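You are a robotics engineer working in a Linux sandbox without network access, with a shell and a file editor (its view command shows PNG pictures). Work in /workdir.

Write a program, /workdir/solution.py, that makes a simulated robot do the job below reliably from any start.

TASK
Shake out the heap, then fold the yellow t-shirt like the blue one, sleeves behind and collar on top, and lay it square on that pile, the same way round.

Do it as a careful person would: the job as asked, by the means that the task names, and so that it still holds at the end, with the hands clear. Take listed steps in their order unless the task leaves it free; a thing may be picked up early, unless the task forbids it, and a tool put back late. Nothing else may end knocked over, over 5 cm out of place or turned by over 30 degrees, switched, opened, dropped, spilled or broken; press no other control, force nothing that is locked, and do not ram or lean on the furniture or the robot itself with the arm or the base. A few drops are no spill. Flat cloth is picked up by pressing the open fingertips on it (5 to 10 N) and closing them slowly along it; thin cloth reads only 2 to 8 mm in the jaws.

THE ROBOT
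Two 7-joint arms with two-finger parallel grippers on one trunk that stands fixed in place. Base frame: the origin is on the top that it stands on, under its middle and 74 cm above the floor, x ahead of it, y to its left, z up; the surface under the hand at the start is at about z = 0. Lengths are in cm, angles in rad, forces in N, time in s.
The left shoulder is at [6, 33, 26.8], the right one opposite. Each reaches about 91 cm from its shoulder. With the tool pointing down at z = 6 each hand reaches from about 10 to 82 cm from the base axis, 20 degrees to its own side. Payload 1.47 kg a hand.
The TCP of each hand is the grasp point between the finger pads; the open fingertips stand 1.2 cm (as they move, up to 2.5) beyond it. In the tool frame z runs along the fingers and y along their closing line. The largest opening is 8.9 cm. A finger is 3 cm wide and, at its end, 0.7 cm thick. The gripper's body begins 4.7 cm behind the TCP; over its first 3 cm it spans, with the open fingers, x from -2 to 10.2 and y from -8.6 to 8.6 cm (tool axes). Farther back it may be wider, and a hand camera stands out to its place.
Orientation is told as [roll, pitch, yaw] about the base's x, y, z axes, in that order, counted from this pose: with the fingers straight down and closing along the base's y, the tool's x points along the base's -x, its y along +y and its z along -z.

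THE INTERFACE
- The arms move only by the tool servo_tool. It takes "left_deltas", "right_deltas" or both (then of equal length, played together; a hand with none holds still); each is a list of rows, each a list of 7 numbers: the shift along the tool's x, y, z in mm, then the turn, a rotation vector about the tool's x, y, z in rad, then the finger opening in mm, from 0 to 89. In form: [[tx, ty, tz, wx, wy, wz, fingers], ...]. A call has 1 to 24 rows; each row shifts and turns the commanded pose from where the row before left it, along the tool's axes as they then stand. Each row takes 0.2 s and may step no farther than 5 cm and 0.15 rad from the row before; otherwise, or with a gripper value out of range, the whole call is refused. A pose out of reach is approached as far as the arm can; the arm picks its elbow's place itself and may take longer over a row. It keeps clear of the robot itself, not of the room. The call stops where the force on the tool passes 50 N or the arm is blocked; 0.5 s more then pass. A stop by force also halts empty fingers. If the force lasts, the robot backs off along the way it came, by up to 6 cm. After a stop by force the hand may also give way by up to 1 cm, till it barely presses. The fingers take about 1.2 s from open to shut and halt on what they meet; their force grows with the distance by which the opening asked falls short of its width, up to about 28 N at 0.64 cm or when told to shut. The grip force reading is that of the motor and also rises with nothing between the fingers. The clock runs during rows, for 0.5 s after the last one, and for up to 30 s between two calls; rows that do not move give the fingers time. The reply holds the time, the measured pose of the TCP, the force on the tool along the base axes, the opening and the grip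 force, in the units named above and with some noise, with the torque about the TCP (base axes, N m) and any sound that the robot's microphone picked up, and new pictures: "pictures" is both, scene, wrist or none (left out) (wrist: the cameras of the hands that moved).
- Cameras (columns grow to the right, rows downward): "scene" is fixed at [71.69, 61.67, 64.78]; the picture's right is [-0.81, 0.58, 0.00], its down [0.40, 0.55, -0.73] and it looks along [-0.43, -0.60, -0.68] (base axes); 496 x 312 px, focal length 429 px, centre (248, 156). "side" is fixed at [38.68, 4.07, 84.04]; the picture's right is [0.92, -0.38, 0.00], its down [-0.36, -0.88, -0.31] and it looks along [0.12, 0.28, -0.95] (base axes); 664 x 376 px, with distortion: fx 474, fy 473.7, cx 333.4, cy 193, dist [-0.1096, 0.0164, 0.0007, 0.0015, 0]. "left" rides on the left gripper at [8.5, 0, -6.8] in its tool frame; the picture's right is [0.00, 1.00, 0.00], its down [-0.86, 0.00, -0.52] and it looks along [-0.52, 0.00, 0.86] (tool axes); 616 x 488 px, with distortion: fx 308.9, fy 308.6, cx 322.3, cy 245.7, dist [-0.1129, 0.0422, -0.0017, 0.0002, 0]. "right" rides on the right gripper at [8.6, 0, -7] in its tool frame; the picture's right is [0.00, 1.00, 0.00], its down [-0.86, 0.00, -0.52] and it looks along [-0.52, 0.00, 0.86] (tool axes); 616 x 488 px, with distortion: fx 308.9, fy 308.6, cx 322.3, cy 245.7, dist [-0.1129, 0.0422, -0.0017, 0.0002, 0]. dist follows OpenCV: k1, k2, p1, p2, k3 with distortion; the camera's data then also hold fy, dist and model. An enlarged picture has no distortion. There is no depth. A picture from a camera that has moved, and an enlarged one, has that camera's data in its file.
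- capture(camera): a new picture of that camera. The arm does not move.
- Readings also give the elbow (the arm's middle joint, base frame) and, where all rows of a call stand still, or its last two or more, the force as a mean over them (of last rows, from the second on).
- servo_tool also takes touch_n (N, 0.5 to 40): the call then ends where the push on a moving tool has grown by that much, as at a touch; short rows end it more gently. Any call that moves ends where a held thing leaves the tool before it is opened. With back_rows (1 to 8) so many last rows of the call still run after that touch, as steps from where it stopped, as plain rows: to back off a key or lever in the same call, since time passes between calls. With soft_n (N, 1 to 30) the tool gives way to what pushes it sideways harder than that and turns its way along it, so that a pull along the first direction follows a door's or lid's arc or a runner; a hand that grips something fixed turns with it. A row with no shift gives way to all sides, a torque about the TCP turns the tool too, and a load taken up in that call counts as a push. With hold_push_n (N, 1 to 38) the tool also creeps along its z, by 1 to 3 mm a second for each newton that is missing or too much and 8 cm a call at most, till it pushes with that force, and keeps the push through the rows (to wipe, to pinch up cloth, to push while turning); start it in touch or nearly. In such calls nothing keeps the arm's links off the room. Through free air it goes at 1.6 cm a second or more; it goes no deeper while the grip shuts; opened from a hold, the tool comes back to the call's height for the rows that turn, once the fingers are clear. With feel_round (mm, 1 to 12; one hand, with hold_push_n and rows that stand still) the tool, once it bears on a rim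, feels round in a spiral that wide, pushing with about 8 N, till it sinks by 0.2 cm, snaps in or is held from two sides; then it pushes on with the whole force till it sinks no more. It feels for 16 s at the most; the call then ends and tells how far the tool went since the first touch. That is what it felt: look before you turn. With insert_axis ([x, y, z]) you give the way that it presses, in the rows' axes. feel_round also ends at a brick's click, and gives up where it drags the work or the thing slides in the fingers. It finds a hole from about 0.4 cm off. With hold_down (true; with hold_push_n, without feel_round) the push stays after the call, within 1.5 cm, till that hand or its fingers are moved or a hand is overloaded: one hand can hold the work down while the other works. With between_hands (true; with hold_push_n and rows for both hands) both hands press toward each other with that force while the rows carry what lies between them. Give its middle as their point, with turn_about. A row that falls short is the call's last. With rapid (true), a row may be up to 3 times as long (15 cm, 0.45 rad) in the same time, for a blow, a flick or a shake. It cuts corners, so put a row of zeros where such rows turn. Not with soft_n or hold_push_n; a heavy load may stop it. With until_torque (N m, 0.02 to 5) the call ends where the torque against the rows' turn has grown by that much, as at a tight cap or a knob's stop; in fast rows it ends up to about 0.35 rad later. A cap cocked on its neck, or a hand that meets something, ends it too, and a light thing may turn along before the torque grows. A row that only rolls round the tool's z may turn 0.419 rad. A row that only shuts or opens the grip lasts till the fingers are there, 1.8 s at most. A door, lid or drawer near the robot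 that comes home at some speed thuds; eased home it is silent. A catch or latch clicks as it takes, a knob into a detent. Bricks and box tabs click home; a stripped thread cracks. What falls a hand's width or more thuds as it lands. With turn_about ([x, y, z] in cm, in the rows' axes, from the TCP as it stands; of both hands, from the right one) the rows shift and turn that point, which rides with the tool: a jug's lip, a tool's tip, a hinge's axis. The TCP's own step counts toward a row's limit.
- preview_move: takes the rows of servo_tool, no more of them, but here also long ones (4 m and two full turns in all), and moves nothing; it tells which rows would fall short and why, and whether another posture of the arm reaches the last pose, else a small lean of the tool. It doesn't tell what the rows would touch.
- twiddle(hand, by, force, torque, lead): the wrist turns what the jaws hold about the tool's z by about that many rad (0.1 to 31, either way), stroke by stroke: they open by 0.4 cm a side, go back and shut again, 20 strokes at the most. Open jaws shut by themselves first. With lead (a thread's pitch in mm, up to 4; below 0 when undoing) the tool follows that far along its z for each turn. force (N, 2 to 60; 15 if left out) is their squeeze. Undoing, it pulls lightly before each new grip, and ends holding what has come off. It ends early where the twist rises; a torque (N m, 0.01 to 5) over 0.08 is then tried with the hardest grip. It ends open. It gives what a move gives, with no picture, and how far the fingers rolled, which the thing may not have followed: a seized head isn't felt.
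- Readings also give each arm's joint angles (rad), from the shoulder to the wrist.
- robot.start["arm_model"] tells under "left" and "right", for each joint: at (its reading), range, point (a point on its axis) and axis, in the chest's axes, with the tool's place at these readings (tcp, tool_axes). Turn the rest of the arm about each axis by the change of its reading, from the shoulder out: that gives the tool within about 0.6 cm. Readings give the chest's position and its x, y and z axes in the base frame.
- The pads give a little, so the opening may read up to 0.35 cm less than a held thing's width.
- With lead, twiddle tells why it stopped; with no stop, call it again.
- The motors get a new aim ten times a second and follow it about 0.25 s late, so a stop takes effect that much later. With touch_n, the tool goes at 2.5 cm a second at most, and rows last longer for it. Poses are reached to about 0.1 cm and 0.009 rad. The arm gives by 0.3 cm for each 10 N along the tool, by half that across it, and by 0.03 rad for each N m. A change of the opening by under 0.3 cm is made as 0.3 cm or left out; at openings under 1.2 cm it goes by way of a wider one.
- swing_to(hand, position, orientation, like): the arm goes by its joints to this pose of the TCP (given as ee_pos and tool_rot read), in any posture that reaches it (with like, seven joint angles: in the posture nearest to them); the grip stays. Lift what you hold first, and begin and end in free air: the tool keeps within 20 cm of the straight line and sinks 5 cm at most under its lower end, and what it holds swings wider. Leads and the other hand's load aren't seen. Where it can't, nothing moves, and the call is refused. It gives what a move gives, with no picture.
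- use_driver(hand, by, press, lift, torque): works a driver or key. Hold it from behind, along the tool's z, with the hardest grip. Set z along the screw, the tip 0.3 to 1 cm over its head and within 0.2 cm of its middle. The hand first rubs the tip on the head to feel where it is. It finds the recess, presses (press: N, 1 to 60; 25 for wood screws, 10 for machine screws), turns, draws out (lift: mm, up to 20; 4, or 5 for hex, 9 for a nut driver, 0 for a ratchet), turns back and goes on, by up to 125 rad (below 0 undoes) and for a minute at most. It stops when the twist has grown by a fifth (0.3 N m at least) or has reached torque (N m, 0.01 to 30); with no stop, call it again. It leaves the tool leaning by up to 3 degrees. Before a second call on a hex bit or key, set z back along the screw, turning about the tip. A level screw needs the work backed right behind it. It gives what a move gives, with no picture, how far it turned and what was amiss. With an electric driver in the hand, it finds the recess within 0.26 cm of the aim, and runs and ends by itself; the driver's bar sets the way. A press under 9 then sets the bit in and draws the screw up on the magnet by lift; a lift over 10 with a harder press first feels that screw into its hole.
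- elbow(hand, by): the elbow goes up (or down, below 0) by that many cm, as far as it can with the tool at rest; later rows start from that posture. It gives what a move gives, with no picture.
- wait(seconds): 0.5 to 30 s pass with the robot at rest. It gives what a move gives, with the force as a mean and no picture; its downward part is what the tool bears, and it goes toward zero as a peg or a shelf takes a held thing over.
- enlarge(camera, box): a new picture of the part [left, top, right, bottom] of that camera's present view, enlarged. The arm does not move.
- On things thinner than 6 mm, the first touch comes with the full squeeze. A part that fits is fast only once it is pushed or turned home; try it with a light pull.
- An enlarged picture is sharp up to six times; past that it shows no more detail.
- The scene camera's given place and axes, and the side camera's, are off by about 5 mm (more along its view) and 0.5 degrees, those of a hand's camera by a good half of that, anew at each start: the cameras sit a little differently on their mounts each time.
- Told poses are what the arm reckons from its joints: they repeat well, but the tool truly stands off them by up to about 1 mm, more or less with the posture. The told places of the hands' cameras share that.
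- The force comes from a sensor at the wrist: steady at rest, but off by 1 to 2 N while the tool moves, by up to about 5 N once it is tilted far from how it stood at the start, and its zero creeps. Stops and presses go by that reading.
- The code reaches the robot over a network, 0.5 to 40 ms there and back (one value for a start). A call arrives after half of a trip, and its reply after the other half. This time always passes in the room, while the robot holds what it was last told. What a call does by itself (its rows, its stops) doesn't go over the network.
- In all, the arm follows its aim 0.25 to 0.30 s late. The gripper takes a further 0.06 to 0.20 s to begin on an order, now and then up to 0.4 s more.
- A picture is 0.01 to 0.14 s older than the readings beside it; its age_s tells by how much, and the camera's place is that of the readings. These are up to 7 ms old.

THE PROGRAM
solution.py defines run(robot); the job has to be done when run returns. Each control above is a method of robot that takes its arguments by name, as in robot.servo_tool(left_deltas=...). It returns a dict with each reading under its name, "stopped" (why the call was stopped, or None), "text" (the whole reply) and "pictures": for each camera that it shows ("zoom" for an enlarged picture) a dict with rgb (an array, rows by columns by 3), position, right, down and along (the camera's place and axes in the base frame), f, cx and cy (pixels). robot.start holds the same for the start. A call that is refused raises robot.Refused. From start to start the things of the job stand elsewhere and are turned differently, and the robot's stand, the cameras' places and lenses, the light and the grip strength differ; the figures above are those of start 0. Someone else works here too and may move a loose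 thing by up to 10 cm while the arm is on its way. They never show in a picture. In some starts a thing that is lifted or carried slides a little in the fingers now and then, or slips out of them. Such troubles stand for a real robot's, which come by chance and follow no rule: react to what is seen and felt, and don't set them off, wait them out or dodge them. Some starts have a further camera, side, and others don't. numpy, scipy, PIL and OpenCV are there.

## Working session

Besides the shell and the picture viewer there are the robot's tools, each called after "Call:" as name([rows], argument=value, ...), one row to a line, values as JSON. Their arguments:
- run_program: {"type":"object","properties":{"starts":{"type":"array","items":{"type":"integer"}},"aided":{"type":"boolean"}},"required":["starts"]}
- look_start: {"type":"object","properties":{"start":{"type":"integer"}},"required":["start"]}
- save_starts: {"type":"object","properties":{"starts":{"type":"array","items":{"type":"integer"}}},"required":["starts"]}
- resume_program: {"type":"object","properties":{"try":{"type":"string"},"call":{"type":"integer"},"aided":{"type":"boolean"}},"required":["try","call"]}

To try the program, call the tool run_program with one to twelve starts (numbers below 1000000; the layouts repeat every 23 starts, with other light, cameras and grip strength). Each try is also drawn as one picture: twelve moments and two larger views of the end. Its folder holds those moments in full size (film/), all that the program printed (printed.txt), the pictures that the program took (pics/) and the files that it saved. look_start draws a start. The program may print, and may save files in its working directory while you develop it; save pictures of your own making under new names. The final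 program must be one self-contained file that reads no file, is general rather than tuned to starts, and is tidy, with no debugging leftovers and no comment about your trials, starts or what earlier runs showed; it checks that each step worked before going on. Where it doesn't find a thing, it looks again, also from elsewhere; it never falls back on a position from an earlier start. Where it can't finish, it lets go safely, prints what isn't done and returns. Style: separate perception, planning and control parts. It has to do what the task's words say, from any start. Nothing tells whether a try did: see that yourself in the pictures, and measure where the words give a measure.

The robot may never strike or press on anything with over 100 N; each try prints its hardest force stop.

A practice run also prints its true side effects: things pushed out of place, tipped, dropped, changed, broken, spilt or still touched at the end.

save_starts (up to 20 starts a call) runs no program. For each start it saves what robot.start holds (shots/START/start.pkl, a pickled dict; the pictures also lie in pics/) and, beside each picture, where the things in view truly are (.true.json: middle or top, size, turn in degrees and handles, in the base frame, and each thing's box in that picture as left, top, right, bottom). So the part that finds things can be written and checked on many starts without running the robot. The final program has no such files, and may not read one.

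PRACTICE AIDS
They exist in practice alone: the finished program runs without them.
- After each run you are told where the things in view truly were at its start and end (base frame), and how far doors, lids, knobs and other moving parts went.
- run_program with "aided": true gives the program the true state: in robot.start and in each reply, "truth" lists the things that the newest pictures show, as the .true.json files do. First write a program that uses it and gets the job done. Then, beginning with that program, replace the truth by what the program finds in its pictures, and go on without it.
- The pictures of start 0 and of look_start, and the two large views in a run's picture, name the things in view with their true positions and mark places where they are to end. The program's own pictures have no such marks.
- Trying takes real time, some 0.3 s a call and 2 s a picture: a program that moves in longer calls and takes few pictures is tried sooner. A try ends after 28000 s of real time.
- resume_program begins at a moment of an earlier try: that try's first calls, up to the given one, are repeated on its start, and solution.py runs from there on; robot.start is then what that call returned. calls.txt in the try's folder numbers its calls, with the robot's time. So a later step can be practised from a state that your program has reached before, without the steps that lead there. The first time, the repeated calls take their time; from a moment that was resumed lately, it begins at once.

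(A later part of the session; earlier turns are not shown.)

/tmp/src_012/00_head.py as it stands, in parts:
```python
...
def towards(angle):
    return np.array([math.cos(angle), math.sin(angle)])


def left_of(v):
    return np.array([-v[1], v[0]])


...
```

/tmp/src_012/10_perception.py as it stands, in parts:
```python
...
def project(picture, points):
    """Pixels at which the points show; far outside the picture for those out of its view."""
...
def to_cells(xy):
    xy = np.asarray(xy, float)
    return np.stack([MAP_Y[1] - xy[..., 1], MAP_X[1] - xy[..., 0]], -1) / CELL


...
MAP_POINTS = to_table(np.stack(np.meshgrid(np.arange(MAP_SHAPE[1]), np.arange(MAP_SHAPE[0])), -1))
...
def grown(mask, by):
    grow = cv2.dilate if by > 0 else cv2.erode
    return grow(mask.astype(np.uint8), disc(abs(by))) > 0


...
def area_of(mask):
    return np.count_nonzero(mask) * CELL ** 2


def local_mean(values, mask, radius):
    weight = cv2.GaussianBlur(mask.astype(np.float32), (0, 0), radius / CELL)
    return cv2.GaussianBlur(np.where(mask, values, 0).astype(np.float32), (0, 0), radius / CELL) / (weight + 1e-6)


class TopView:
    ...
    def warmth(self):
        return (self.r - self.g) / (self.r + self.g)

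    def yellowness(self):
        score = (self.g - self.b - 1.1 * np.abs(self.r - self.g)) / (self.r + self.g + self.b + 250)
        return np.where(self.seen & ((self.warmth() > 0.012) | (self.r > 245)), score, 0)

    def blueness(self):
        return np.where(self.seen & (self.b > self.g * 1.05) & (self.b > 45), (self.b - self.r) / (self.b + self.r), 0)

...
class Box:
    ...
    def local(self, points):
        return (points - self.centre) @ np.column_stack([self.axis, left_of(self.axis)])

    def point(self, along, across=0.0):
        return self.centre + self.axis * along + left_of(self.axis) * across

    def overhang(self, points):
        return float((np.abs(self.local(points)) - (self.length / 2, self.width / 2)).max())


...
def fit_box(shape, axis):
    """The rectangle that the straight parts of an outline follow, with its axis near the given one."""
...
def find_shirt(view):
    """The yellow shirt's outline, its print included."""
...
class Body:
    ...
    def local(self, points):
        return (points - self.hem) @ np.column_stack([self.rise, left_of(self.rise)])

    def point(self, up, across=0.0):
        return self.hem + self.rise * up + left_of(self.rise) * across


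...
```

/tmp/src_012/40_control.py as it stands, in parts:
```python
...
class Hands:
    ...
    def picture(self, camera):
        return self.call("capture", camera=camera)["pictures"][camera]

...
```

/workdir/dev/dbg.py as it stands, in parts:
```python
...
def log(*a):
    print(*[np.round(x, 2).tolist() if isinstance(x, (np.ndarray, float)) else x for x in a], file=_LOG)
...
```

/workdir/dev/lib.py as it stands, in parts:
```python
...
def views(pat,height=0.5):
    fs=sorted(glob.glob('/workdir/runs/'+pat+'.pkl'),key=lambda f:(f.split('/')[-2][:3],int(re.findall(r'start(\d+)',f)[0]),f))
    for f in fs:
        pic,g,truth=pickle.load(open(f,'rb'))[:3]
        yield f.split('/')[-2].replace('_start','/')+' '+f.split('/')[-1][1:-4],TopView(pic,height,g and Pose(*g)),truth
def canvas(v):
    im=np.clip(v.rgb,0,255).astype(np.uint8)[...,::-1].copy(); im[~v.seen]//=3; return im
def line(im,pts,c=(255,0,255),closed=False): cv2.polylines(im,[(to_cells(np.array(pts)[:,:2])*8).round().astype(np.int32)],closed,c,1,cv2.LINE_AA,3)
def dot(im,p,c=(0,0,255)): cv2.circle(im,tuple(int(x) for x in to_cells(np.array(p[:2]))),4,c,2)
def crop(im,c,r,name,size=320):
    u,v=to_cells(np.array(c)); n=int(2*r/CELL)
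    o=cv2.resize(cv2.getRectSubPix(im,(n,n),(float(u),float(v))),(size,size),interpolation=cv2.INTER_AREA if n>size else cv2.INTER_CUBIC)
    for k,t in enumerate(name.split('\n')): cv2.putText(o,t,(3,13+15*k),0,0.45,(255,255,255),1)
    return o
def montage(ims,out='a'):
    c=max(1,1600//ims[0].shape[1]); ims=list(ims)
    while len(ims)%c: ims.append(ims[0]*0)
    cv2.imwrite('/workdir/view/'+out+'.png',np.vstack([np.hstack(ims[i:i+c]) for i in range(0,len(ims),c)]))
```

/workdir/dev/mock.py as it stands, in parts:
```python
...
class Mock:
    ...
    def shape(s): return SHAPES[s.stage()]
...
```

```bash
cd /workdir; grep -v "joints allow" runs/014_start0/log.txt | sed -e 's/F [^ ]* w [^ ]* g [^ ]* //g' -e 's/ t=[^ ]* w=[^ ]*//' -e 's/out of reach, approached as far as the arm can//' | cut -c1-200 | tail -n +8
```

```text
#7 servo 15  l p 55.3,4.2,18.8 q 0.2,0.3,0.2,1.8,0.3,0.9,-1.0 | r p 55.2,-9.5,18.5 q 0.0,0.3,0.4,1.8,-0.1,1.0,2.1 
==== sl 0.0 tilt 0.5 lean 0.5 0.3 pile 25.5 -39.3 -0.1
#8 servo 22  l p 18.1,-30.9,26.4 q 0.7,0.5,0.7,1.6,0.4,1.0,-0.6 | r p 16.9,-44.4,26.4 q -0.3,-0.8,0.0,2.6,-0.3,1.8,1.4 
#9 servo 8  l p 36.0,-32.8,10.3 q 0.8,0.8,0.4,1.5,0.1,0.5,-0.7 | r p 34.6,-46.0,10.2 q -0.3,-0.3,0.1,2.8,-0.5,0.7,1.8 
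#10 servo 18  l p 47.2,4.2,24.7 q 0.2,-0.0,0.3,2.1,0.3,1.0,-1.2 | r p 47.1,-9.7,24.4 q 0.1,-0.0,0.4,2.0,0.1,1.1,2.0 
#11 elbow 0 {'hand': 'right', 'by': 30.0} r p 47.1,-9.7,24.4 q 0.1,-0.0,0.4,2.0,0.1,1.1,2.0 
     ! right hand : row 1
==== sl 0.0 tilt 0.5 lean 0.5 0.3 pile 25.5 -39.3 0.15
#12 servo 24  l p 16.4,-33.0,26.4 q 0.7,0.5,0.7,1.7,0.4,0.7,-0.3 | r p 18.3,-46.2,26.3 q -0.2,-0.9,0.0,2.7,-0.4,1.7,1.2 
#13 servo 8  l p 33.8,-30.4,10.4 q 0.8,0.7,0.3,1.7,-0.0,0.3,-0.3 | r p 36.0,-43.7,10.3 q -0.2,-0.3,-0.0,2.8,-0.5,0.7,1.6 
#14 servo 16  l p 47.5,4.3,24.6 q 0.2,-0.0,0.3,2.0,0.3,1.0,-1.2 | r p 47.2,-9.6,24.5 q 0.1,-0.0,0.3,2.0,0.1,1.1,2.0 
==== sl 0.0 tilt 0.5 lean 0.5 0.3 pile 25.2 -49 -0.14
#15 servo 24  l p 24.8,-41.1,26.5 q 0.9,0.9,0.5,1.0,0.2,1.0,-0.6 | r p 23.1,-54.4,26.5 q -0.3,-0.6,-0.2,2.5,-0.5,1.5,1.4 
#16 servo 2  l p 18.0,-40.3,26.6 q 1.0,0.9,0.5,1.0,0.2,1.1,-0.5 | r p 16.3,-53.5,26.4 q -0.3,-0.7,-0.2,2.6,-0.6,1.7,1.3 
#17 servo 8  l p 35.7,-42.7,10.3 q 1.0,1.1,0.3,0.9,0.0,0.7,-0.7 | r p 33.7,-56.2,10.2 q -0.3,-0.2,-0.3,2.7,-0.6,0.6,1.6 
#18 servo 22  l p 47.4,4.1,25.0 q 0.2,-0.0,0.3,2.0,0.3,1.0,-1.2 | r p 47.1,-9.6,24.5 q 0.2,-0.0,0.3,2.0,0.1,1.1,2.0 
==== sl 0.0 tilt 0.5 lean 0.5 0.3 pile 27.3 -50.5 0.16
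#19 servo 24  l p 24.9,-43.0,26.4 q 1.0,0.9,0.5,1.0,0.1,0.8,-0.2 | r p 26.8,-56.3,26.5 q -0.2,-0.6,-0.3,2.5,-0.6,1.4,1.2 
#20 servo 2  l p 17.9,-44.3,26.8 q 1.0,0.9,0.6,1.0,0.1,0.9,-0.2 | r p 20.2,-57.4,26.5 q -0.2,-0.7,-0.3,2.5,-0.7,1.6,1.1 
#21 servo 8  l p 35.5,-41.5,10.1 q 1.0,1.1,0.3,1.0,-0.1,0.6,-0.2 | r p 37.7,-54.7,10.2 q -0.1,-0.1,-0.4,2.6,-0.6,0.6,1.4 
#22 servo 21  l p 47.4,4.3,24.8 q 0.3,-0.0,0.2,2.0,0.3,1.0,-1.2 | r p 47.4,-9.6,24.4 q 0.3,-0.0,0.1,2.0,0.0,1.1,2.0 
==== sl 0.0 tilt 0.5 lean 0.5 0.3 pile 32.5 -45 0.08
#23 servo 24  l p 27.0,-37.7,26.5 q 0.8,0.8,0.5,1.1,0.2,1.0,-0.4 | r p 28.3,-51.1,26.4 q 0.0,-0.5,-0.3,2.4,-0.5,1.6,1.4 
#24 servo 1  l p 23.8,-38.0,26.6 q 0.8,0.7,0.6,1.2,0.3,0.9,-0.4 | r p 24.7,-51.4,26.4 q 0.0,-0.6,-0.3,2.5,-0.6,1.6,1.4 
#25 servo 8  l p 41.5,-36.7,10.3 q 0.9,1.0,0.3,1.1,0.0,0.6,-0.5 | r p 42.5,-50.0,10.2 q 0.0,-0.1,-0.4,2.5,-0.5,0.6,1.6 
#26 servo 19  l p 47.5,4.3,24.6 q 0.3,-0.0,0.2,2.0,0.3,1.0,-1.2 | r p 47.4,-9.8,24.7 q 0.4,-0.0,0.1,2.0,0.0,1.1,2.0 
==== sl 0.0 tilt 0.5 lean 0.5 0.3 pile 33.5 -50 -0.15
#27 servo 24  l p 32.9,-41.6,26.4 q 0.9,0.9,0.5,0.9,0.3,0.9,-0.8 | r p 31.3,-55.4,26.3 q 0.0,-0.3,-0.4,2.2,-0.5,1.5,1.5 
#28 servo 2  l p 26.3,-40.8,26.5 q 0.9,0.9,0.5,1.0,0.3,1.0,-0.7 | r p 24.6,-54.5,26.5 q 0.0,-0.4,-0.4,2.3,-0.5,1.7,1.4 
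#29 servo 9  l p 44.0,-43.4,10.3 q 0.9,1.3,0.4,0.7,0.2,0.5,-1.0 | r p 42.1,-57.4,10.2 q 0.0,0.1,-0.5,2.4,-0.5,0.6,1.6 
#30 servo 22  l p 47.2,4.2,25.0 q -0.3,-0.0,0.8,2.0,0.3,1.0,-1.2 | r p 47.1,-9.5,24.5 q 0.5,-0.0,0.0,2.0,0.0,1.1,2.0 
#31 elbow 0 {'hand': 'left', 'by': 30.0} l p 47.1,4.1,25.0 q -0.3,-0.0,0.8,2.0,0.3,1.0,-1.2 
     ! left hand : row 1
==== sl 0.4 tilt 0.5 lean 0.5 0.3 pile 25.5 -39.3 -0.1
#32 servo 24  l p 18.1,-30.9,26.3 q 0.5,0.6,1.0,1.6,0.2,0.9,-0.1 | r p 16.8,-44.2,26.5 q 0.2,-0.8,-0.3,2.6,-0.4,1.9,1.7 
#33 servo 8  l p 35.9,-32.6,10.4 q 0.6,0.9,0.6,1.5,-0.2,0.5,-0.2 | r p 34.5,-46.1,10.2 q 0.2,-0.4,-0.5,2.8,-0.7,0.8,1.9 
#34 servo 18  l p 47.4,4.3,24.6 q -0.3,-0.0,0.8,2.0,0.3,1.0,-0.8 | r p 47.2,-9.8,24.5 q 0.6,-0.0,-0.1,2.0,0.0,1.1,2.0 
#35 elbow 0 {'hand': 'left', 'by': 30.0} l p 47.4,4.2,24.6 q -0.3,-0.0,0.8,2.0,0.3,1.0,-0.8 
     ! left hand : row 1
==== sl 0.4 tilt 0.5 lean 0.5 0.3 pile 25.5 -39.3 0.15
#36 servo 24  l p 16.4,-33.2,26.4 q 0.5,0.6,1.0,1.7,0.1,0.7,0.2 | r p 18.1,-46.2,26.5 q 0.3,-0.9,-0.3,2.6,-0.6,1.9,1.5 
#37 servo 8  l p 33.8,-30.3,10.4 q 0.7,0.7,0.5,1.7,-0.3,0.3,0.3 | r p 36.1,-43.4,10.3 q 0.4,-0.4,-0.6,2.8,-0.8,0.8,1.8 
#38 servo 16  l p 47.3,4.2,25.1 q -0.2,-0.0,0.7,2.0,0.3,1.0,-0.8 | r p 47.2,-9.6,24.5 q 0.7,-0.0,-0.2,2.0,0.0,1.1,2.1 
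#39 elbow 0 {'hand': 'left', 'by': 30.0} l p 47.2,4.2,24.9 q -0.2,-0.0,0.7,2.1,0.3,1.0,-0.8 
     ! left hand : row 1
==== sl 0.4 tilt 0.5 lean 0.5 0.3 pile 25.2 -49 -0.14
#40 servo 24  l p 24.8,-41.0,26.6 q 0.8,0.9,0.8,1.0,-0.1,1.0,-0.1 | r p 23.0,-54.6,26.5 q 0.3,-0.8,-0.6,2.4,-0.7,1.7,1.6 
#41 servo 2  l p 18.0,-40.3,26.4 q 0.9,0.9,0.8,1.0,-0.0,1.1,0.0 | r p 16.4,-53.6,26.4 q 0.2,-0.8,-0.6,2.5,-0.7,1.9,1.6 
#42 servo 8  l p 35.9,-42.6,10.4 q 0.9,1.2,0.5,0.8,-0.3,0.7,-0.1 | r p 33.9,-56.1,10.1 q 0.5,-0.4,-1.1,2.6,-1.0,0.8,1.9 
#43 servo 22  l p 47.2,4.1,24.6 q -0.5,-0.0,1.0,2.1,0.3,1.0,-0.8 | r p 47.2,-9.7,24.7 q 1.0,-0.0,-0.5,2.0,0.0,1.1,2.1 
#44 elbow 0 {'hand': 'left', 'by': 30.0} l p 47.2,4.1,24.6 q -0.5,-0.0,1.0,2.1,0.3,1.0,-0.8 
     ! left hand : row 1
#45 elbow 0 {'hand': 'right', 'by': 30.0} r p 47.2,-9.7,24.7 q 1.0,-0.0,-0.5,2.0,0.0,1.1,2.1 
     ! right hand : row 1
==== sl 0.4 tilt 0.5 lean 0.5 0.3 pile 27.3 -50.5 0.16
#46 servo 24  l p 24.5,-43.1,26.3 q 0.8,0.9,0.8,1.0,-0.3,0.9,0.3 | r p 26.9,-56.3,26.4 q 0.5,-0.8,-0.7,2.4,-0.9,1.7,1.5 
#47 servo 2  l p 17.9,-44.2,26.3 q 0.9,1.0,0.9,1.0,-0.2,0.8,0.3 | r p 20.2,-57.5,26.5 q 0.4,-0.9,-0.7,2.5,-0.9,1.9,1.4 
#48 servo 8  l p 35.9,-41.4,10.5 q 0.9,1.1,0.5,1.0,-0.4,0.7,0.3 | r p 37.9,-54.7,10.3 q 0.9,-0.7,-1.4,2.5,-1.2,1.0,1.8 
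#49 servo 21  l p 47.0,4.2,24.6 q -0.5,-0.0,1.0,2.1,0.3,1.0,-0.8 | r p 46.9,-9.7,24.4 q 1.4,-0.0,-0.9,2.0,0.0,1.1,2.1 
#50 elbow 0 {'hand': 'left', 'by': 30.0} l p 47.0,4.2,24.6 q -0.5,-0.0,1.0,2.1,0.3,1.0,-0.8 
     ! left hand : row 1
#51 elbow 0 {'hand': 'right', 'by': 30.0} r p 46.9,-9.7,24.4 q 1.4,-0.0,-0.9,2.0,0.0,1.1,2.1 
     ! right hand : row 1
==== sl 0.4 tilt 0.5 lean 0.5 0.3 pile 32.5 -45 0.08
#52 servo 24  l p 27.2,-37.8,26.4 q 0.6,0.9,0.9,1.1,-0.2,1.0,0.2 | r p 28.1,-51.0,26.4 q 0.8,-0.8,-0.8,2.4,-0.8,1.9,1.7 
#53 servo 1  l p 23.7,-38.0,26.3 q 0.6,0.9,1.0,1.2,-0.1,0.9,0.2 | r p 24.8,-51.4,26.5 q 0.8,-0.9,-0.8,2.4,-0.8,2.0,1.7 
#54 servo 8  l p 41.5,-36.6,10.4 q 0.7,1.1,0.6,1.1,-0.4,0.7,0.1 | r p 42.5,-50.1,10.2 q 1.2,-0.7,-1.5,2.5,-1.2,1.1,2.0 
#55 servo 19  l p 47.6,4.1,24.9 q -0.7,0.0,1.2,2.0,0.3,1.0,-0.8 | r p 47.2,-9.6,24.5 q 2.0,-0.2,-1.5,2.0,-0.1,1.1,2.2 
#56 elbow 0 {'hand': 'left', 'by': 30.0} l p 47.6,4.1,24.9 q -0.7,0.0,1.2,2.0,0.3,1.0,-0.8 
     ! left hand : row 1
#57 elbow 0 {'hand': 'right', 'by': 30.0} r p 47.2,-9.7,24.5 q 2.0,-0.2,-1.5,2.0,-0.1,1.1,2.2 
     ! right hand : row 1
==== sl 0.4 tilt 0.5 lean 0.5 0.3 pile 33.5 -50 -0.15
#58 servo 24  l p 32.9,-41.6,26.4 q 0.7,1.0,0.9,0.9,-0.2,0.8,-0.2 | r p 31.3,-55.4,26.5 q 1.0,-0.8,-1.0,2.2,-0.9,1.9,1.9 
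#59 servo 2  l p 26.2,-40.9,26.5 q 0.7,1.0,0.9,1.0,-0.2,1.0,-0.1 | r p 24.6,-54.6,26.4 q 0.9,-0.9,-1.0,2.3,-0.8,2.1,1.9 
#60 servo 9  l p 44.0,-43.3,10.3 q 0.8,1.4,0.8,0.7,-0.4,0.5,-0.3 | r p 42.2,-57.1,10.3 q 1.2,-0.9,-1.5,2.3,-1.3,1.3,2.1 
#61 servo 22  l p 47.0,4.3,24.6 q -1.0,0.5,1.7,2.1,-0.3,1.0,-0.4 | r p 47.0,-9.8,24.9 q 2.1,-0.5,-1.4,2.0,-0.5,1.2,2.5 
#62 elbow 0 {'hand': 'left', 'by': 30.0} l p 47.0,4.3,24.6 q -1.1,0.2,1.7,2.1,0.1,0.9,-0.6 
     ! left hand : row 1
#63 elbow 0 {'hand': 'right', 'by': 30.0} r p 47.0,-9.8,24.8 q 1.9,-0.1,-1.4,2.0,-0.1,1.1,2.2 
     ! right hand : row 1
==== sl 0.4 tilt 0.8 lean 0.55 0.3 pile 25.5 -39.3 -0.1
#64 servo 24  l p 18.6,-30.9,25.9 q -1.6,-0.7,2.4,1.4,1.4,1.6,-0.6 | r p 17.3,-44.3,26.0 q 1.0,-0.9,-0.9,2.4,-0.5,2.2,2.1 
#65 servo 9  l p 35.9,-32.7,10.3 q -1.5,-0.9,2.3,1.4,1.4,0.9,-1.0 | r p 34.8,-46.2,10.3 q 1.1,-1.0,-1.3,2.6,-1.2,1.5,2.3 
#66 servo 18  l p 47.5,4.2,24.7 q -1.1,-0.3,1.5,2.0,0.6,1.1,-1.0 | r p 47.3,-9.6,24.5 q 2.1,-0.5,-1.5,2.0,-0.5,1.2,2.4 
#67 elbow 0 {'hand': 'left', 'by': 30.0} l p 47.5,4.2,24.7 q -1.1,-0.1,1.6,2.0,0.5,1.0,-0.9 
     ! left hand : row 1
#68 elbow 0 {'hand': 'right', 'by': 30.0} r p 47.2,-9.6,24.5 q 2.0,-0.2,-1.5,2.0,-0.1,1.1,2.2 
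     ! right hand : row 1
==== sl 0.4 tilt 0.8 lean 0.55 0.3 pile 25.5 -39.3 0.15
#69 servo 24  l p 16.9,-32.8,25.7 q -1.4,-0.6,2.3,1.6,1.5,1.3,-0.5 | r p 18.8,-46.2,26.0 q 1.0,-0.9,-0.9,2.5,-0.6,2.3,1.9 
#70 servo 9  l p 33.7,-30.3,10.3 q -1.3,-0.9,2.2,1.7,1.4,0.8,-0.8 | r p 36.0,-43.6,10.3 q 1.1,-1.1,-1.2,2.7,-1.3,1.5,2.2 
#71 servo 16  l p 47.4,4.1,24.9 q -1.1,-0.3,1.5,2.0,0.7,1.1,-1.1 | r p 47.5,-9.7,24.6 q 2.2,-0.6,-1.4,2.0,-0.5,1.3,2.5 
#72 elbow 0 {'hand': 'left', 'by': 30.0} l p 47.4,4.1,25.0 q -1.1,-0.2,1.5,2.0,0.5,1.1,-1.0 
     ! left hand : row 1
#73 elbow 0 {'hand': 'right', 'by': 30.0} r p 47.5,-9.8,24.6 q 2.1,-0.2,-1.5,2.0,-0.2,1.1,2.2 
     ! right hand : row 1
==== sl 0.4 tilt 0.8 lean 0.55 0.3 pile 25.2 -49 -0.14
#74 servo 24  l p 24.8,-40.9,26.4 q -1.7,-0.9,2.4,0.9,1.4,1.4,-0.6 | r p 23.4,-54.6,26.4 q 0.9,-0.9,-1.0,2.3,-0.8,2.1,1.9 
#75 servo 2  l p 18.6,-40.1,25.9 q -1.7,-0.9,2.5,0.9,1.5,1.5,-0.5 | r p 16.9,-53.7,26.1 q 0.8,-0.9,-1.0,2.4,-0.8,2.3,1.9 
#76 servo 8  l p 35.7,-42.7,10.4 q -1.7,-1.3,2.3,0.8,1.4,1.0,-0.7 | r p 34.1,-56.0,10.2 q 1.0,-1.2,-1.3,2.5,-1.4,1.6,2.1 
#77 servo 22  l p 47.4,4.2,24.7 q -1.1,-0.3,1.5,2.0,0.6,1.1,-1.0 | r p 47.2,-9.8,24.7 q 2.2,-0.6,-1.4,2.0,-0.6,1.3,2.5 
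#78 elbow 0 {'hand': 'left', 'by': 30.0} l p 47.5,4.2,24.7 q -1.1,-0.2,1.6,2.0,0.5,1.1,-1.0 
     ! left hand : row 1
#79 elbow 0 {'hand': 'right', 'by': 30.0} r p 47.2,-9.9,24.7 q 2.0,-0.2,-1.4,2.0,-0.1,1.1,2.2 
     ! right hand : row 1
==== sl 0.4 tilt 0.8 lean 0.55 0.3 pile 27.3 -50.5 0.16
#80 servo 24  l p 25.0,-43.0,26.1 q -1.6,-1.0,2.4,0.9,1.4,1.2,-0.3 | r p 27.4,-56.4,26.2 q 1.0,-0.9,-1.0,2.3,-1.0,2.1,1.6 
#81 servo 2  l p 18.5,-44.0,25.8 q -1.7,-1.0,2.5,0.9,1.5,1.3,-0.3 | r p 20.7,-57.5,26.1 q 0.9,-0.9,-1.0,2.3,-1.0,2.2,1.6 
#82 servo 9  l p 35.6,-41.3,10.4 q -1.6,-1.2,2.3,1.0,1.3,0.9,-0.4 | r p 37.8,-54.7,10.3 q 1.0,-1.2,-1.4,2.5,-1.4,1.5,1.9 
#83 servo 21  l p 47.3,4.2,24.9 q -1.1,-0.2,1.5,2.0,0.6,1.1,-1.0 | r p 47.2,-9.6,24.3 q 2.2,-0.6,-1.4,2.0,-0.6,1.3,2.5 
#84 elbow 0 {'hand': 'left', 'by': 30.0} l p 47.4,4.2,24.9 q -1.1,-0.1,1.5,2.0,0.5,1.0,-0.9 
     ! left hand : row 1
#85 elbow 0 {'hand': 'right', 'by': 30.0} r p 47.2,-9.6,24.3 q 1.9,-0.1,-1.4,2.0,-0.0,1.1,2.1 
     ! right hand : row 1
==== sl 0.4 tilt 0.8 lean 0.55 0.3 pile 32.5 -45 0.08
#86 servo 24  l p 27.5,-37.8,26.1 q -1.8,-0.9,2.5,1.0,1.4,1.4,-0.4 | r p 28.5,-51.2,26.1 q 1.1,-0.7,-1.1,2.2,-0.8,2.1,1.8 
#87 servo 1  l p 24.4,-38.0,26.0 q -1.8,-0.9,2.5,1.0,1.5,1.5,-0.4 | r p 25.3,-51.4,26.1 q 1.1,-0.7,-1.1,2.3,-0.8,2.1,1.8 
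#88 servo 9  l p 41.7,-36.5,10.2 q -1.7,-1.1,2.3,1.1,1.3,0.9,-0.6 | r p 42.8,-50.0,10.3 q 1.3,-0.9,-1.5,2.4,-1.3,1.3,2.1 
#89 servo 19  l p 47.2,4.2,24.8 q -1.1,-0.2,1.5,2.0,0.6,1.1,-1.0 | r p 47.0,-9.7,24.7 q 2.1,-0.5,-1.4,2.0,-0.5,1.2,2.4 
#90 elbow 0 {'hand': 'left', 'by': 30.0} l p 47.2,4.2,24.8 q -1.0,-0.1,1.5,2.0,0.4,1.0,-0.9 
     ! left hand : row 1
#91 elbow 0 {'hand': 'right', 'by': 30.0} r p 47.0,-9.7,24.6 q 2.0,-0.2,-1.4,2.0,-0.2,1.1,2.2 
     ! right hand : row 1
==== sl 0.4 tilt 0.8 lean 0.55 0.3 pile 33.5 -50 -0.15
#92 servo 24  l p 33.0,-41.6,26.5 q -1.8,-1.0,2.5,0.9,1.5,1.2,-0.7 | r p 31.6,-55.5,26.5 q 1.1,-0.6,-1.2,2.1,-0.8,2.0,1.8 
#93 servo 2  l p 26.8,-40.7,26.1 q -1.8,-1.0,2.5,0.9,1.5,1.4,-0.6 | r p 25.1,-54.6,26.1 q 1.1,-0.6,-1.3,2.1,-0.7,2.1,1.8 
#94 servo 8  l p 44.1,-43.2,10.2 q -1.9,-1.4,2.4,0.6,1.5,0.8,-0.9 | r p 42.5,-57.1,10.4 q 1.3,-0.8,-1.6,2.3,-1.2,1.3,2.1 
#95 servo 22  l p 47.4,4.2,24.8 q -1.4,0.0,1.9,2.0,0.3,1.0,-0.8 | r p 47.3,-9.7,24.6 q 2.1,-0.5,-1.4,2.0,-0.5,1.2,2.4 
#96 elbow 0 {'hand': 'left', 'by': 30.0} l p 47.4,4.1,24.8 q -1.4,0.0,1.9,2.0,0.3,1.0,-0.8 
     ! left hand : row 1
#97 elbow 0 {'hand': 'right', 'by': 30.0} r p 47.3,-9.8,24.6 q 2.0,-0.2,-1.4,2.0,-0.1,1.1,2.2 
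     ! right hand : row 1
==== sl 0.0 tilt 0.8 lean 0.7 0.3 pile 25.5 -39.3 -0.1
#98 servo 24  l p 18.6,-30.8,26.3 q -1.6,-0.6,2.5,1.6,1.4,1.4,-1.1 | r p 17.3,-44.1,26.1 q 1.0,-0.9,-0.9,2.4,-0.5,2.2,2.1 
#99 servo 8  l p 35.8,-32.4,10.2 q -1.5,-0.9,2.4,1.5,1.6,0.8,-1.6 | r p 34.7,-46.0,10.3 q 1.1,-1.0,-1.3,2.6,-1.2,1.5,2.3 
#100 servo 18  l p 47.3,4.3,24.9 q -1.3,0.1,1.8,2.1,0.3,1.0,-1.2 | r p 47.1,-9.6,24.6 q 2.1,-0.5,-1.4,2.0,-0.5,1.2,2.5 
#101 elbow 0 {'hand': 'left', 'by': 30.0} l p 47.3,4.4,24.9 q -1.3,0.0,1.8,2.0,0.3,1.0,-1.2 
     ! left hand : row 1
#102 elbow 0 {'hand': 'right', 'by': 30.0} r p 47.1,-9.6,24.5 q 2.0,-0.2,-1.4,2.0,-0.2,1.1,2.3 
     ! right hand : row 1
==== sl 0.0 tilt 0.8 lean 0.7 0.3 pile 25.5 -39.3 0.15
#103 servo 24  l p 16.7,-32.7,26.1 q -1.3,-0.5,2.4,1.7,1.5,1.2,-1.0 | r p 19.0,-46.3,26.1 q 1.0,-0.9,-0.9,2.5,-0.6,2.3,1.9 
#104 servo 9  l p 33.8,-30.0,10.3 q -1.3,-0.8,2.3,1.7,1.7,0.6,-1.4 | r p 35.9,-43.6,10.3 q 1.2,-1.1,-1.2,2.7,-1.3,1.5,2.2 
#105 servo 16  l p 47.2,4.2,24.8 q -1.0,-0.1,1.5,2.0,0.5,1.0,-1.3 | r p 47.4,-9.8,24.6 q 2.2,-0.6,-1.4,2.0,-0.5,1.3,2.5 
#106 elbow 0 {'hand': 'left', 'by': 30.0} l p 47.2,4.2,24.8 q -1.0,-0.1,1.5,2.0,0.5,1.0,-1.3 
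     ! left hand : row 1
#107 elbow 0 {'hand': 'right', 'by': 30.0} r p 47.4,-9.8,24.6 q 2.0,-0.2,-1.5,2.0,-0.2,1.1,2.2 
     ! right hand : row 1
==== sl 0.0 tilt 0.8 lean 0.7 0.3 pile 25.2 -49 -0.14
#108 servo 24  l p 25.4,-40.7,26.1 q -1.7,-0.9,2.5,0.9,1.4,1.4,-1.0 | r p 23.6,-54.6,26.4 q 0.9,-0.9,-1.0,2.3,-0.8,2.1,1.9 
#109 servo 2  l p 18.6,-40.0,26.3 q -1.7,-0.9,2.5,1.0,1.5,1.4,-1.0 | r p 16.9,-53.7,26.1 q 0.8,-0.9,-1.0,2.4,-0.8,2.3,1.9 
#110 servo 8  l p 35.7,-42.5,10.3 q -1.7,-1.2,2.4,0.9,1.5,0.9,-1.3 | r p 34.1,-56.2,10.2 q 1.0,-1.2,-1.3,2.5,-1.4,1.6,2.1 
#111 servo 22  l p 47.0,4.5,24.7 q -1.3,0.1,1.8,2.1,0.2,0.9,-1.1 | r p 47.0,-9.5,24.5 q 2.2,-0.6,-1.4,2.0,-0.6,1.3,2.5 
#112 elbow 0 {'hand': 'left', 'by': 30.0} l p 47.0,4.4,24.7 q -1.3,0.1,1.8,2.1,0.2,0.9,-1.1 
     ! left hand : row 1
#113 elbow 0 {'hand': 'right', 'by': 30.0} r p 46.9,-9.5,24.4 q 2.0,-0.1,-1.4,2.0,-0.1,1.1,2.2 
     ! right hand : row 1
==== sl 0.0 tilt 0.8 lean 0.7 0.3 pile 27.3 -50.5 0.16
#114 servo 24  l p 24.9,-42.8,26.4 q -1.6,-0.9,2.4,1.1,1.4,1.1,-0.8 | r p 27.3,-56.4,26.2 q 1.0,-0.9,-1.0,2.3,-1.0,2.1,1.6 
#115 servo 2  l p 18.4,-44.0,26.2 q -1.6,-0.9,2.5,1.0,1.5,1.2,-0.8 | r p 20.8,-57.5,26.1 q 0.9,-0.9,-1.0,2.3,-1.0,2.2,1.6 
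#116 servo 9  l p 35.7,-41.0,10.3 q -1.5,-1.1,2.4,1.2,1.5,0.7,-1.0 | r p 38.0,-54.7,10.3 q 1.0,-1.2,-1.4,2.5,-1.4,1.5,1.9 
#117 servo 21  l p 47.3,4.2,24.8 q -1.1,0.1,1.7,2.0,0.2,1.0,-1.2 | r p 47.2,-9.7,24.6 q 2.2,-0.6,-1.4,2.0,-0.6,1.3,2.5 
#118 elbow 0 {'hand': 'left', 'by': 30.0} l p 47.3,4.2,24.8 q -1.1,0.1,1.7,2.0,0.2,1.0,-1.2 
     ! left hand : row 1
#119 elbow 0 {'hand': 'right', 'by': 30.0} r p 47.2,-9.7,24.5 q 1.9,-0.1,-1.3,2.0,-0.0,1.1,2.1 
     ! right hand : row 1
==== sl 0.0 tilt 0.8 lean 0.7 0.3 pile 32.5 -45 0.08
#120 servo 24  l p 27.6,-37.5,26.3 q -1.7,-0.8,2.5,1.2,1.5,1.3,-1.0 | r p 28.6,-51.1,26.4 q 1.1,-0.7,-1.1,2.2,-0.8,2.0,1.8 
#121 servo 1  l p 24.1,-37.8,26.2 q -1.7,-0.8,2.5,1.2,1.5,1.4,-0.9 | r p 25.4,-51.5,26.1 q 1.1,-0.7,-1.1,2.3,-0.8,2.1,1.7 
#122 servo 8  l p 41.5,-36.4,10.3 q -1.6,-1.1,2.4,1.2,1.5,0.8,-1.3 | r p 42.6,-49.9,10.2 q 1.3,-0.9,-1.5,2.4,-1.3,1.3,2.1 
#123 servo 19  l p 47.4,4.4,24.6 q -1.2,0.1,1.7,2.1,0.3,1.0,-1.2 | r p 47.2,-9.7,24.5 q 2.1,-0.4,-1.4,2.0,-0.4,1.2,2.4 
#124 elbow 0 {'hand': 'left', 'by': 30.0} l p 47.3,4.4,24.6 q -1.2,0.1,1.7,2.1,0.2,1.0,-1.2 
     ! left hand : row 1
#125 elbow 0 {'hand': 'right', 'by': 30.0} r p 47.2,-9.6,24.5 q 1.8,-0.1,-1.3,2.0,-0.0,1.1,2.1 
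     ! right hand : row 1
==== sl 0.0 tilt 0.8 lean 0.7 0.3 pile 33.5 -50 -0.15
#126 servo 24  l p 32.9,-41.5,26.5 q -1.8,-1.0,2.5,0.9,1.4,1.2,-1.1 | r p 31.6,-55.6,26.2 q 1.1,-0.6,-1.2,2.1,-0.8,2.0,1.8 
#127 servo 2  l p 26.7,-40.8,26.4 q -1.8,-1.0,2.6,0.9,1.5,1.4,-1.0 | r p 25.1,-54.6,26.1 q 1.1,-0.6,-1.3,2.1,-0.7,2.1,1.8 
#128 servo 8  l p 43.8,-43.4,10.3 q -1.9,-1.4,2.4,0.6,1.5,0.8,-1.3 | r p 42.4,-57.2,10.3 q 1.3,-0.8,-1.6,2.3,-1.2,1.3,2.1 
#129 servo 22  l p 47.3,4.2,24.9 q -1.4,0.0,1.9,2.0,0.3,1.0,-1.2 | r p 47.1,-9.6,24.7 q 2.1,-0.4,-1.5,2.0,-0.4,1.2,2.4 
#130 elbow 0 {'hand': 'left', 'by': 30.0} l p 47.3,4.2,24.9 q -1.4,0.0,1.9,2.0,0.3,1.0,-1.2 
     ! left hand : row 1
#131 elbow 0 {'hand': 'right', 'by': 30.0} r p 47.1,-9.7,24.6 q 2.0,-0.2,-1.4,2.0,-0.2,1.1,2.2 
     ! right hand : row 1
```

```bash
cd /workdir; cat > /tmp/h.py <<'E'
import re,ast,sys
for s in range(12):
    L=open('/workdir/runs/012_start%d/log.txt'%s).read()
    def pic(after):
        i=L.rfind(after) if 'half' in after else L.find(after)
        m=re.search(r'pic left (\[\[.*?\]\]) (\[.*?\])',L[i:]); t=re.search(r'== look \d+ top (\S+)',L[i:])
        return ast.literal_eval(m[1]),ast.literal_eval(m[2]),t[1]
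    a,b=pic('== fold_in_half'),pic('== stack')
    w=re.findall(r"hold_push_n.*?w (\S+) g (\S+).*?w (\S+) g (\S+)",L[L.find('== stack'):])
    print(s,'hem before',[c[0] for c in a[0][:2]],'neck',a[1][0],'top',a[2],'| after',[c[0] for c in b[0][:2]],'neck',b[1][0],'top',b[2],[(x[0],x[2]) for x in w])
E
python3 /tmp/h.py; grep -h "== look 6" runs/011_start*/log.txt | cut -c1-40
```

```text
0 hem before [56.4, 55.2] neck 17.9 top 4.2 | after [56.2, 55.1] neck 54.9 top 4.6 [('0.56', '0.44'), ('0.59', '0.65')]
1 hem before [55.4, 55.2] neck 19.8 top 4.6 | after [55.5, 55.1] neck 55.2 top 4.6 [('0.48', '0.77')]
2 hem before [56.1, 56.0] neck 18.0 top 3.6 | after [55.9, 56.0] neck 58.0 top 4.9 [('0.45', '0.45')]
3 hem before [56.6, 56.7] neck 18.7 top 3.9 | after [56.7, 57.0] neck 58.6 top 4.4 [('0.39', '0.64'), ('0.39', '0.39'), ('0.64', '0.53')]
4 hem before [55.2, 56.0] neck 17.4 top 4.7 | after [55.2, 55.9] neck 57.7 top 4.3 [('0.84', '0.64')]
5 hem before [57.6, 57.1] neck 17.6 top 3.1 | after [57.6, 57.2] neck 58.3 top 4.4 [('0.32', '0.37'), ('0.37', '0.53'), ('0.60', '0.71')]
6 hem before [55.6, 56.6] neck 16.9 top 4.4 | after [55.5, 56.6] neck 57.2 top 4.3 [('0.56', '0.43'), ('0.56', '0.56'), ('0.59', '1.04')]
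7 hem before [56.2, 55.6] neck 16.5 top 3.9 | after [56.3, 55.7] neck 56.2 top 4.9 [('0.65', '0.53'), ('0.65', '0.72')]
8 hem before [55.7, 55.2] neck 17.4 top 3.8 | after [55.6, 55.1] neck 55.4 top 4.1 [('0.36', '0.60'), ('0.47', '0.52')]
9 hem before [57.6, 56.6] neck 18.6 top 3.8 | after [57.6, 56.6] neck 57.6 top 4.0 [('0.49', '0.49'), ('0.59', '0.59')]
10 hem before [58.1, 57.1] neck 19.5 top 4.1 | after [57.8, 57.0] neck 59.9 top 4.2 [('0.68', '0.79')]
11 hem before [56.4, 56.3] neck 17.7 top 4.2 | after [56.5, 56.5] neck 57.1 top 4.0 [('0.40', '0.65'), ('0.40', '0.68'), ('0.65', '0.68')]
== look 6 area 939.6 print 0.0 w 30.45 l
== look 6 area 447.24 print 38.28 w 22.9
== look 6 area 338.6 print 43.72 w 20.45
== look 6 area 387.88 print 43.6 w 20.05
== look 6 area 410.96 print 41.52 w 21.4
== look 6 area 377.92 print 43.36 w 20.6
== look 6 area 1079.72 print 0.0 w 29.78
== look 6 area 675.2 print 0.0 w 16.4 l 
== look 6 area 653.44 print 0.0 w 33.62 
```

```bash
cd /workdir; cat > /tmp/neat.py <<'E'
import sys; sys.path.insert(0,'/workdir/dev')
from lib import *
def squared(shape, box):
    along=np.arange(box.length/2+1,-box.length/2-1,-0.1); across=np.arange(box.width/2+1,-box.width/2-1,-0.1)
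    P=box.centre+along[:,None,None]*box.axis+across[None,:,None]*left_of(box.axis)
    v=shape.view
    px=project(v.picture,np.dstack([P,np.full(P.shape[:2],v.height)])).astype(np.float32)
    return cv2.remap(v.picture['rgb'],px,None,cv2.INTER_CUBIC),along,across
def creases(shape):
    v=shape.view
    yellow=grown(shape.mask,-0.8)&~grown(shape.mask&(v.yellowness()<0.6*np.median(v.yellowness()[shape.mask]))|(v.blueness()>0.1),0.0)
    return yellow
ims=[]
for name,v,truth in list(views('01[12]_start*/v*',1.5)):
    if not truth or not 0.2<truth['lies_open']<0.36: continue
    if name.endswith('01_look'): continue
    sh=find_shirt(v)
    if sh is None or sh.area>520 or sh.printed<10: continue
    box=fit_box(sh,towards(0))
    shade=np.log(v.rgb[...,:2].sum(2)+10)
    hue=(v.g-v.b)/(v.g+v.b); warm=v.warmth()
    inner=grown(sh.mask,-0.8)
    plain=(np.abs(hue-np.median(hue[inner]))<0.16)&(np.abs(warm-np.median(warm[inner]))<0.05)
    printed=grown(grown(inner&~plain,-0.4),1.2)
    ok=inner&~printed
    d=np.where(ok,local_mean(shade,ok,0.25)-local_mean(shade,ok,0.9),0)
    al,ac=np.moveaxis(box.local(MAP_POINTS),-1,0)
    # collar by mirror
    A=np.arange(box.length/2-6.5,box.length/2-0.5,0.2); C=np.arange(0.6,5.6,0.2)
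    e=cv2.GaussianBlur(np.abs(d).astype(np.float32),(0,0),1.5)
    def samp(c):
        P=box.centre+A[:,None,None]*box.axis+c[None,:,None]*left_of(box.axis); k=to_cells(P).astype(np.float32)
        return cv2.remap(e,k,None,cv2.INTER_LINEAR)
    offs=np.arange(-4,4.1,0.2); sc=[]
    for o in offs:
        a,b=samp(o+C),samp(o-C); sc.append(np.mean((a-a.mean())*(b-b.mean())))
    o=offs[np.argmax(sc)]
    body=ok&~((al>box.length/2-7.5)&(np.abs(ac-o)<6.5))
    cr=area_of(body&(np.abs(d)>0.04))
    corners=[np.linalg.norm(sh.outline-box.point(a*box.length/2,b*box.width/2),axis=1).min() for a in (1,-1) for b in (1,-1)]
    t='%s\n%.1fx%.1f oh %.1f cor %.1f\nneck %.1f true %.1f cr %.1f top %.1f'%(name,box.length,box.width,box.overhang(sh.outline),max(corners),o,box.local(np.array(truth['neck'][:2]))[1],cr,truth['top_z'])
    im=canvas(v); im[body&(np.abs(d)>0.04)]=(0,0,255); dot(im,box.point(box.length/2-3,o),(255,0,0))
    line(im,[box.point(a*box.length/2,b*box.width/2) for a,b in((1,1),(1,-1),(-1,-1),(-1,1))],closed=True)
    ims.append(crop(im,box.centre+(2,0),15,t,266))
print(len(ims)); montage(ims[:36])
E
python3 /tmp/neat.py
```

```text
34
```

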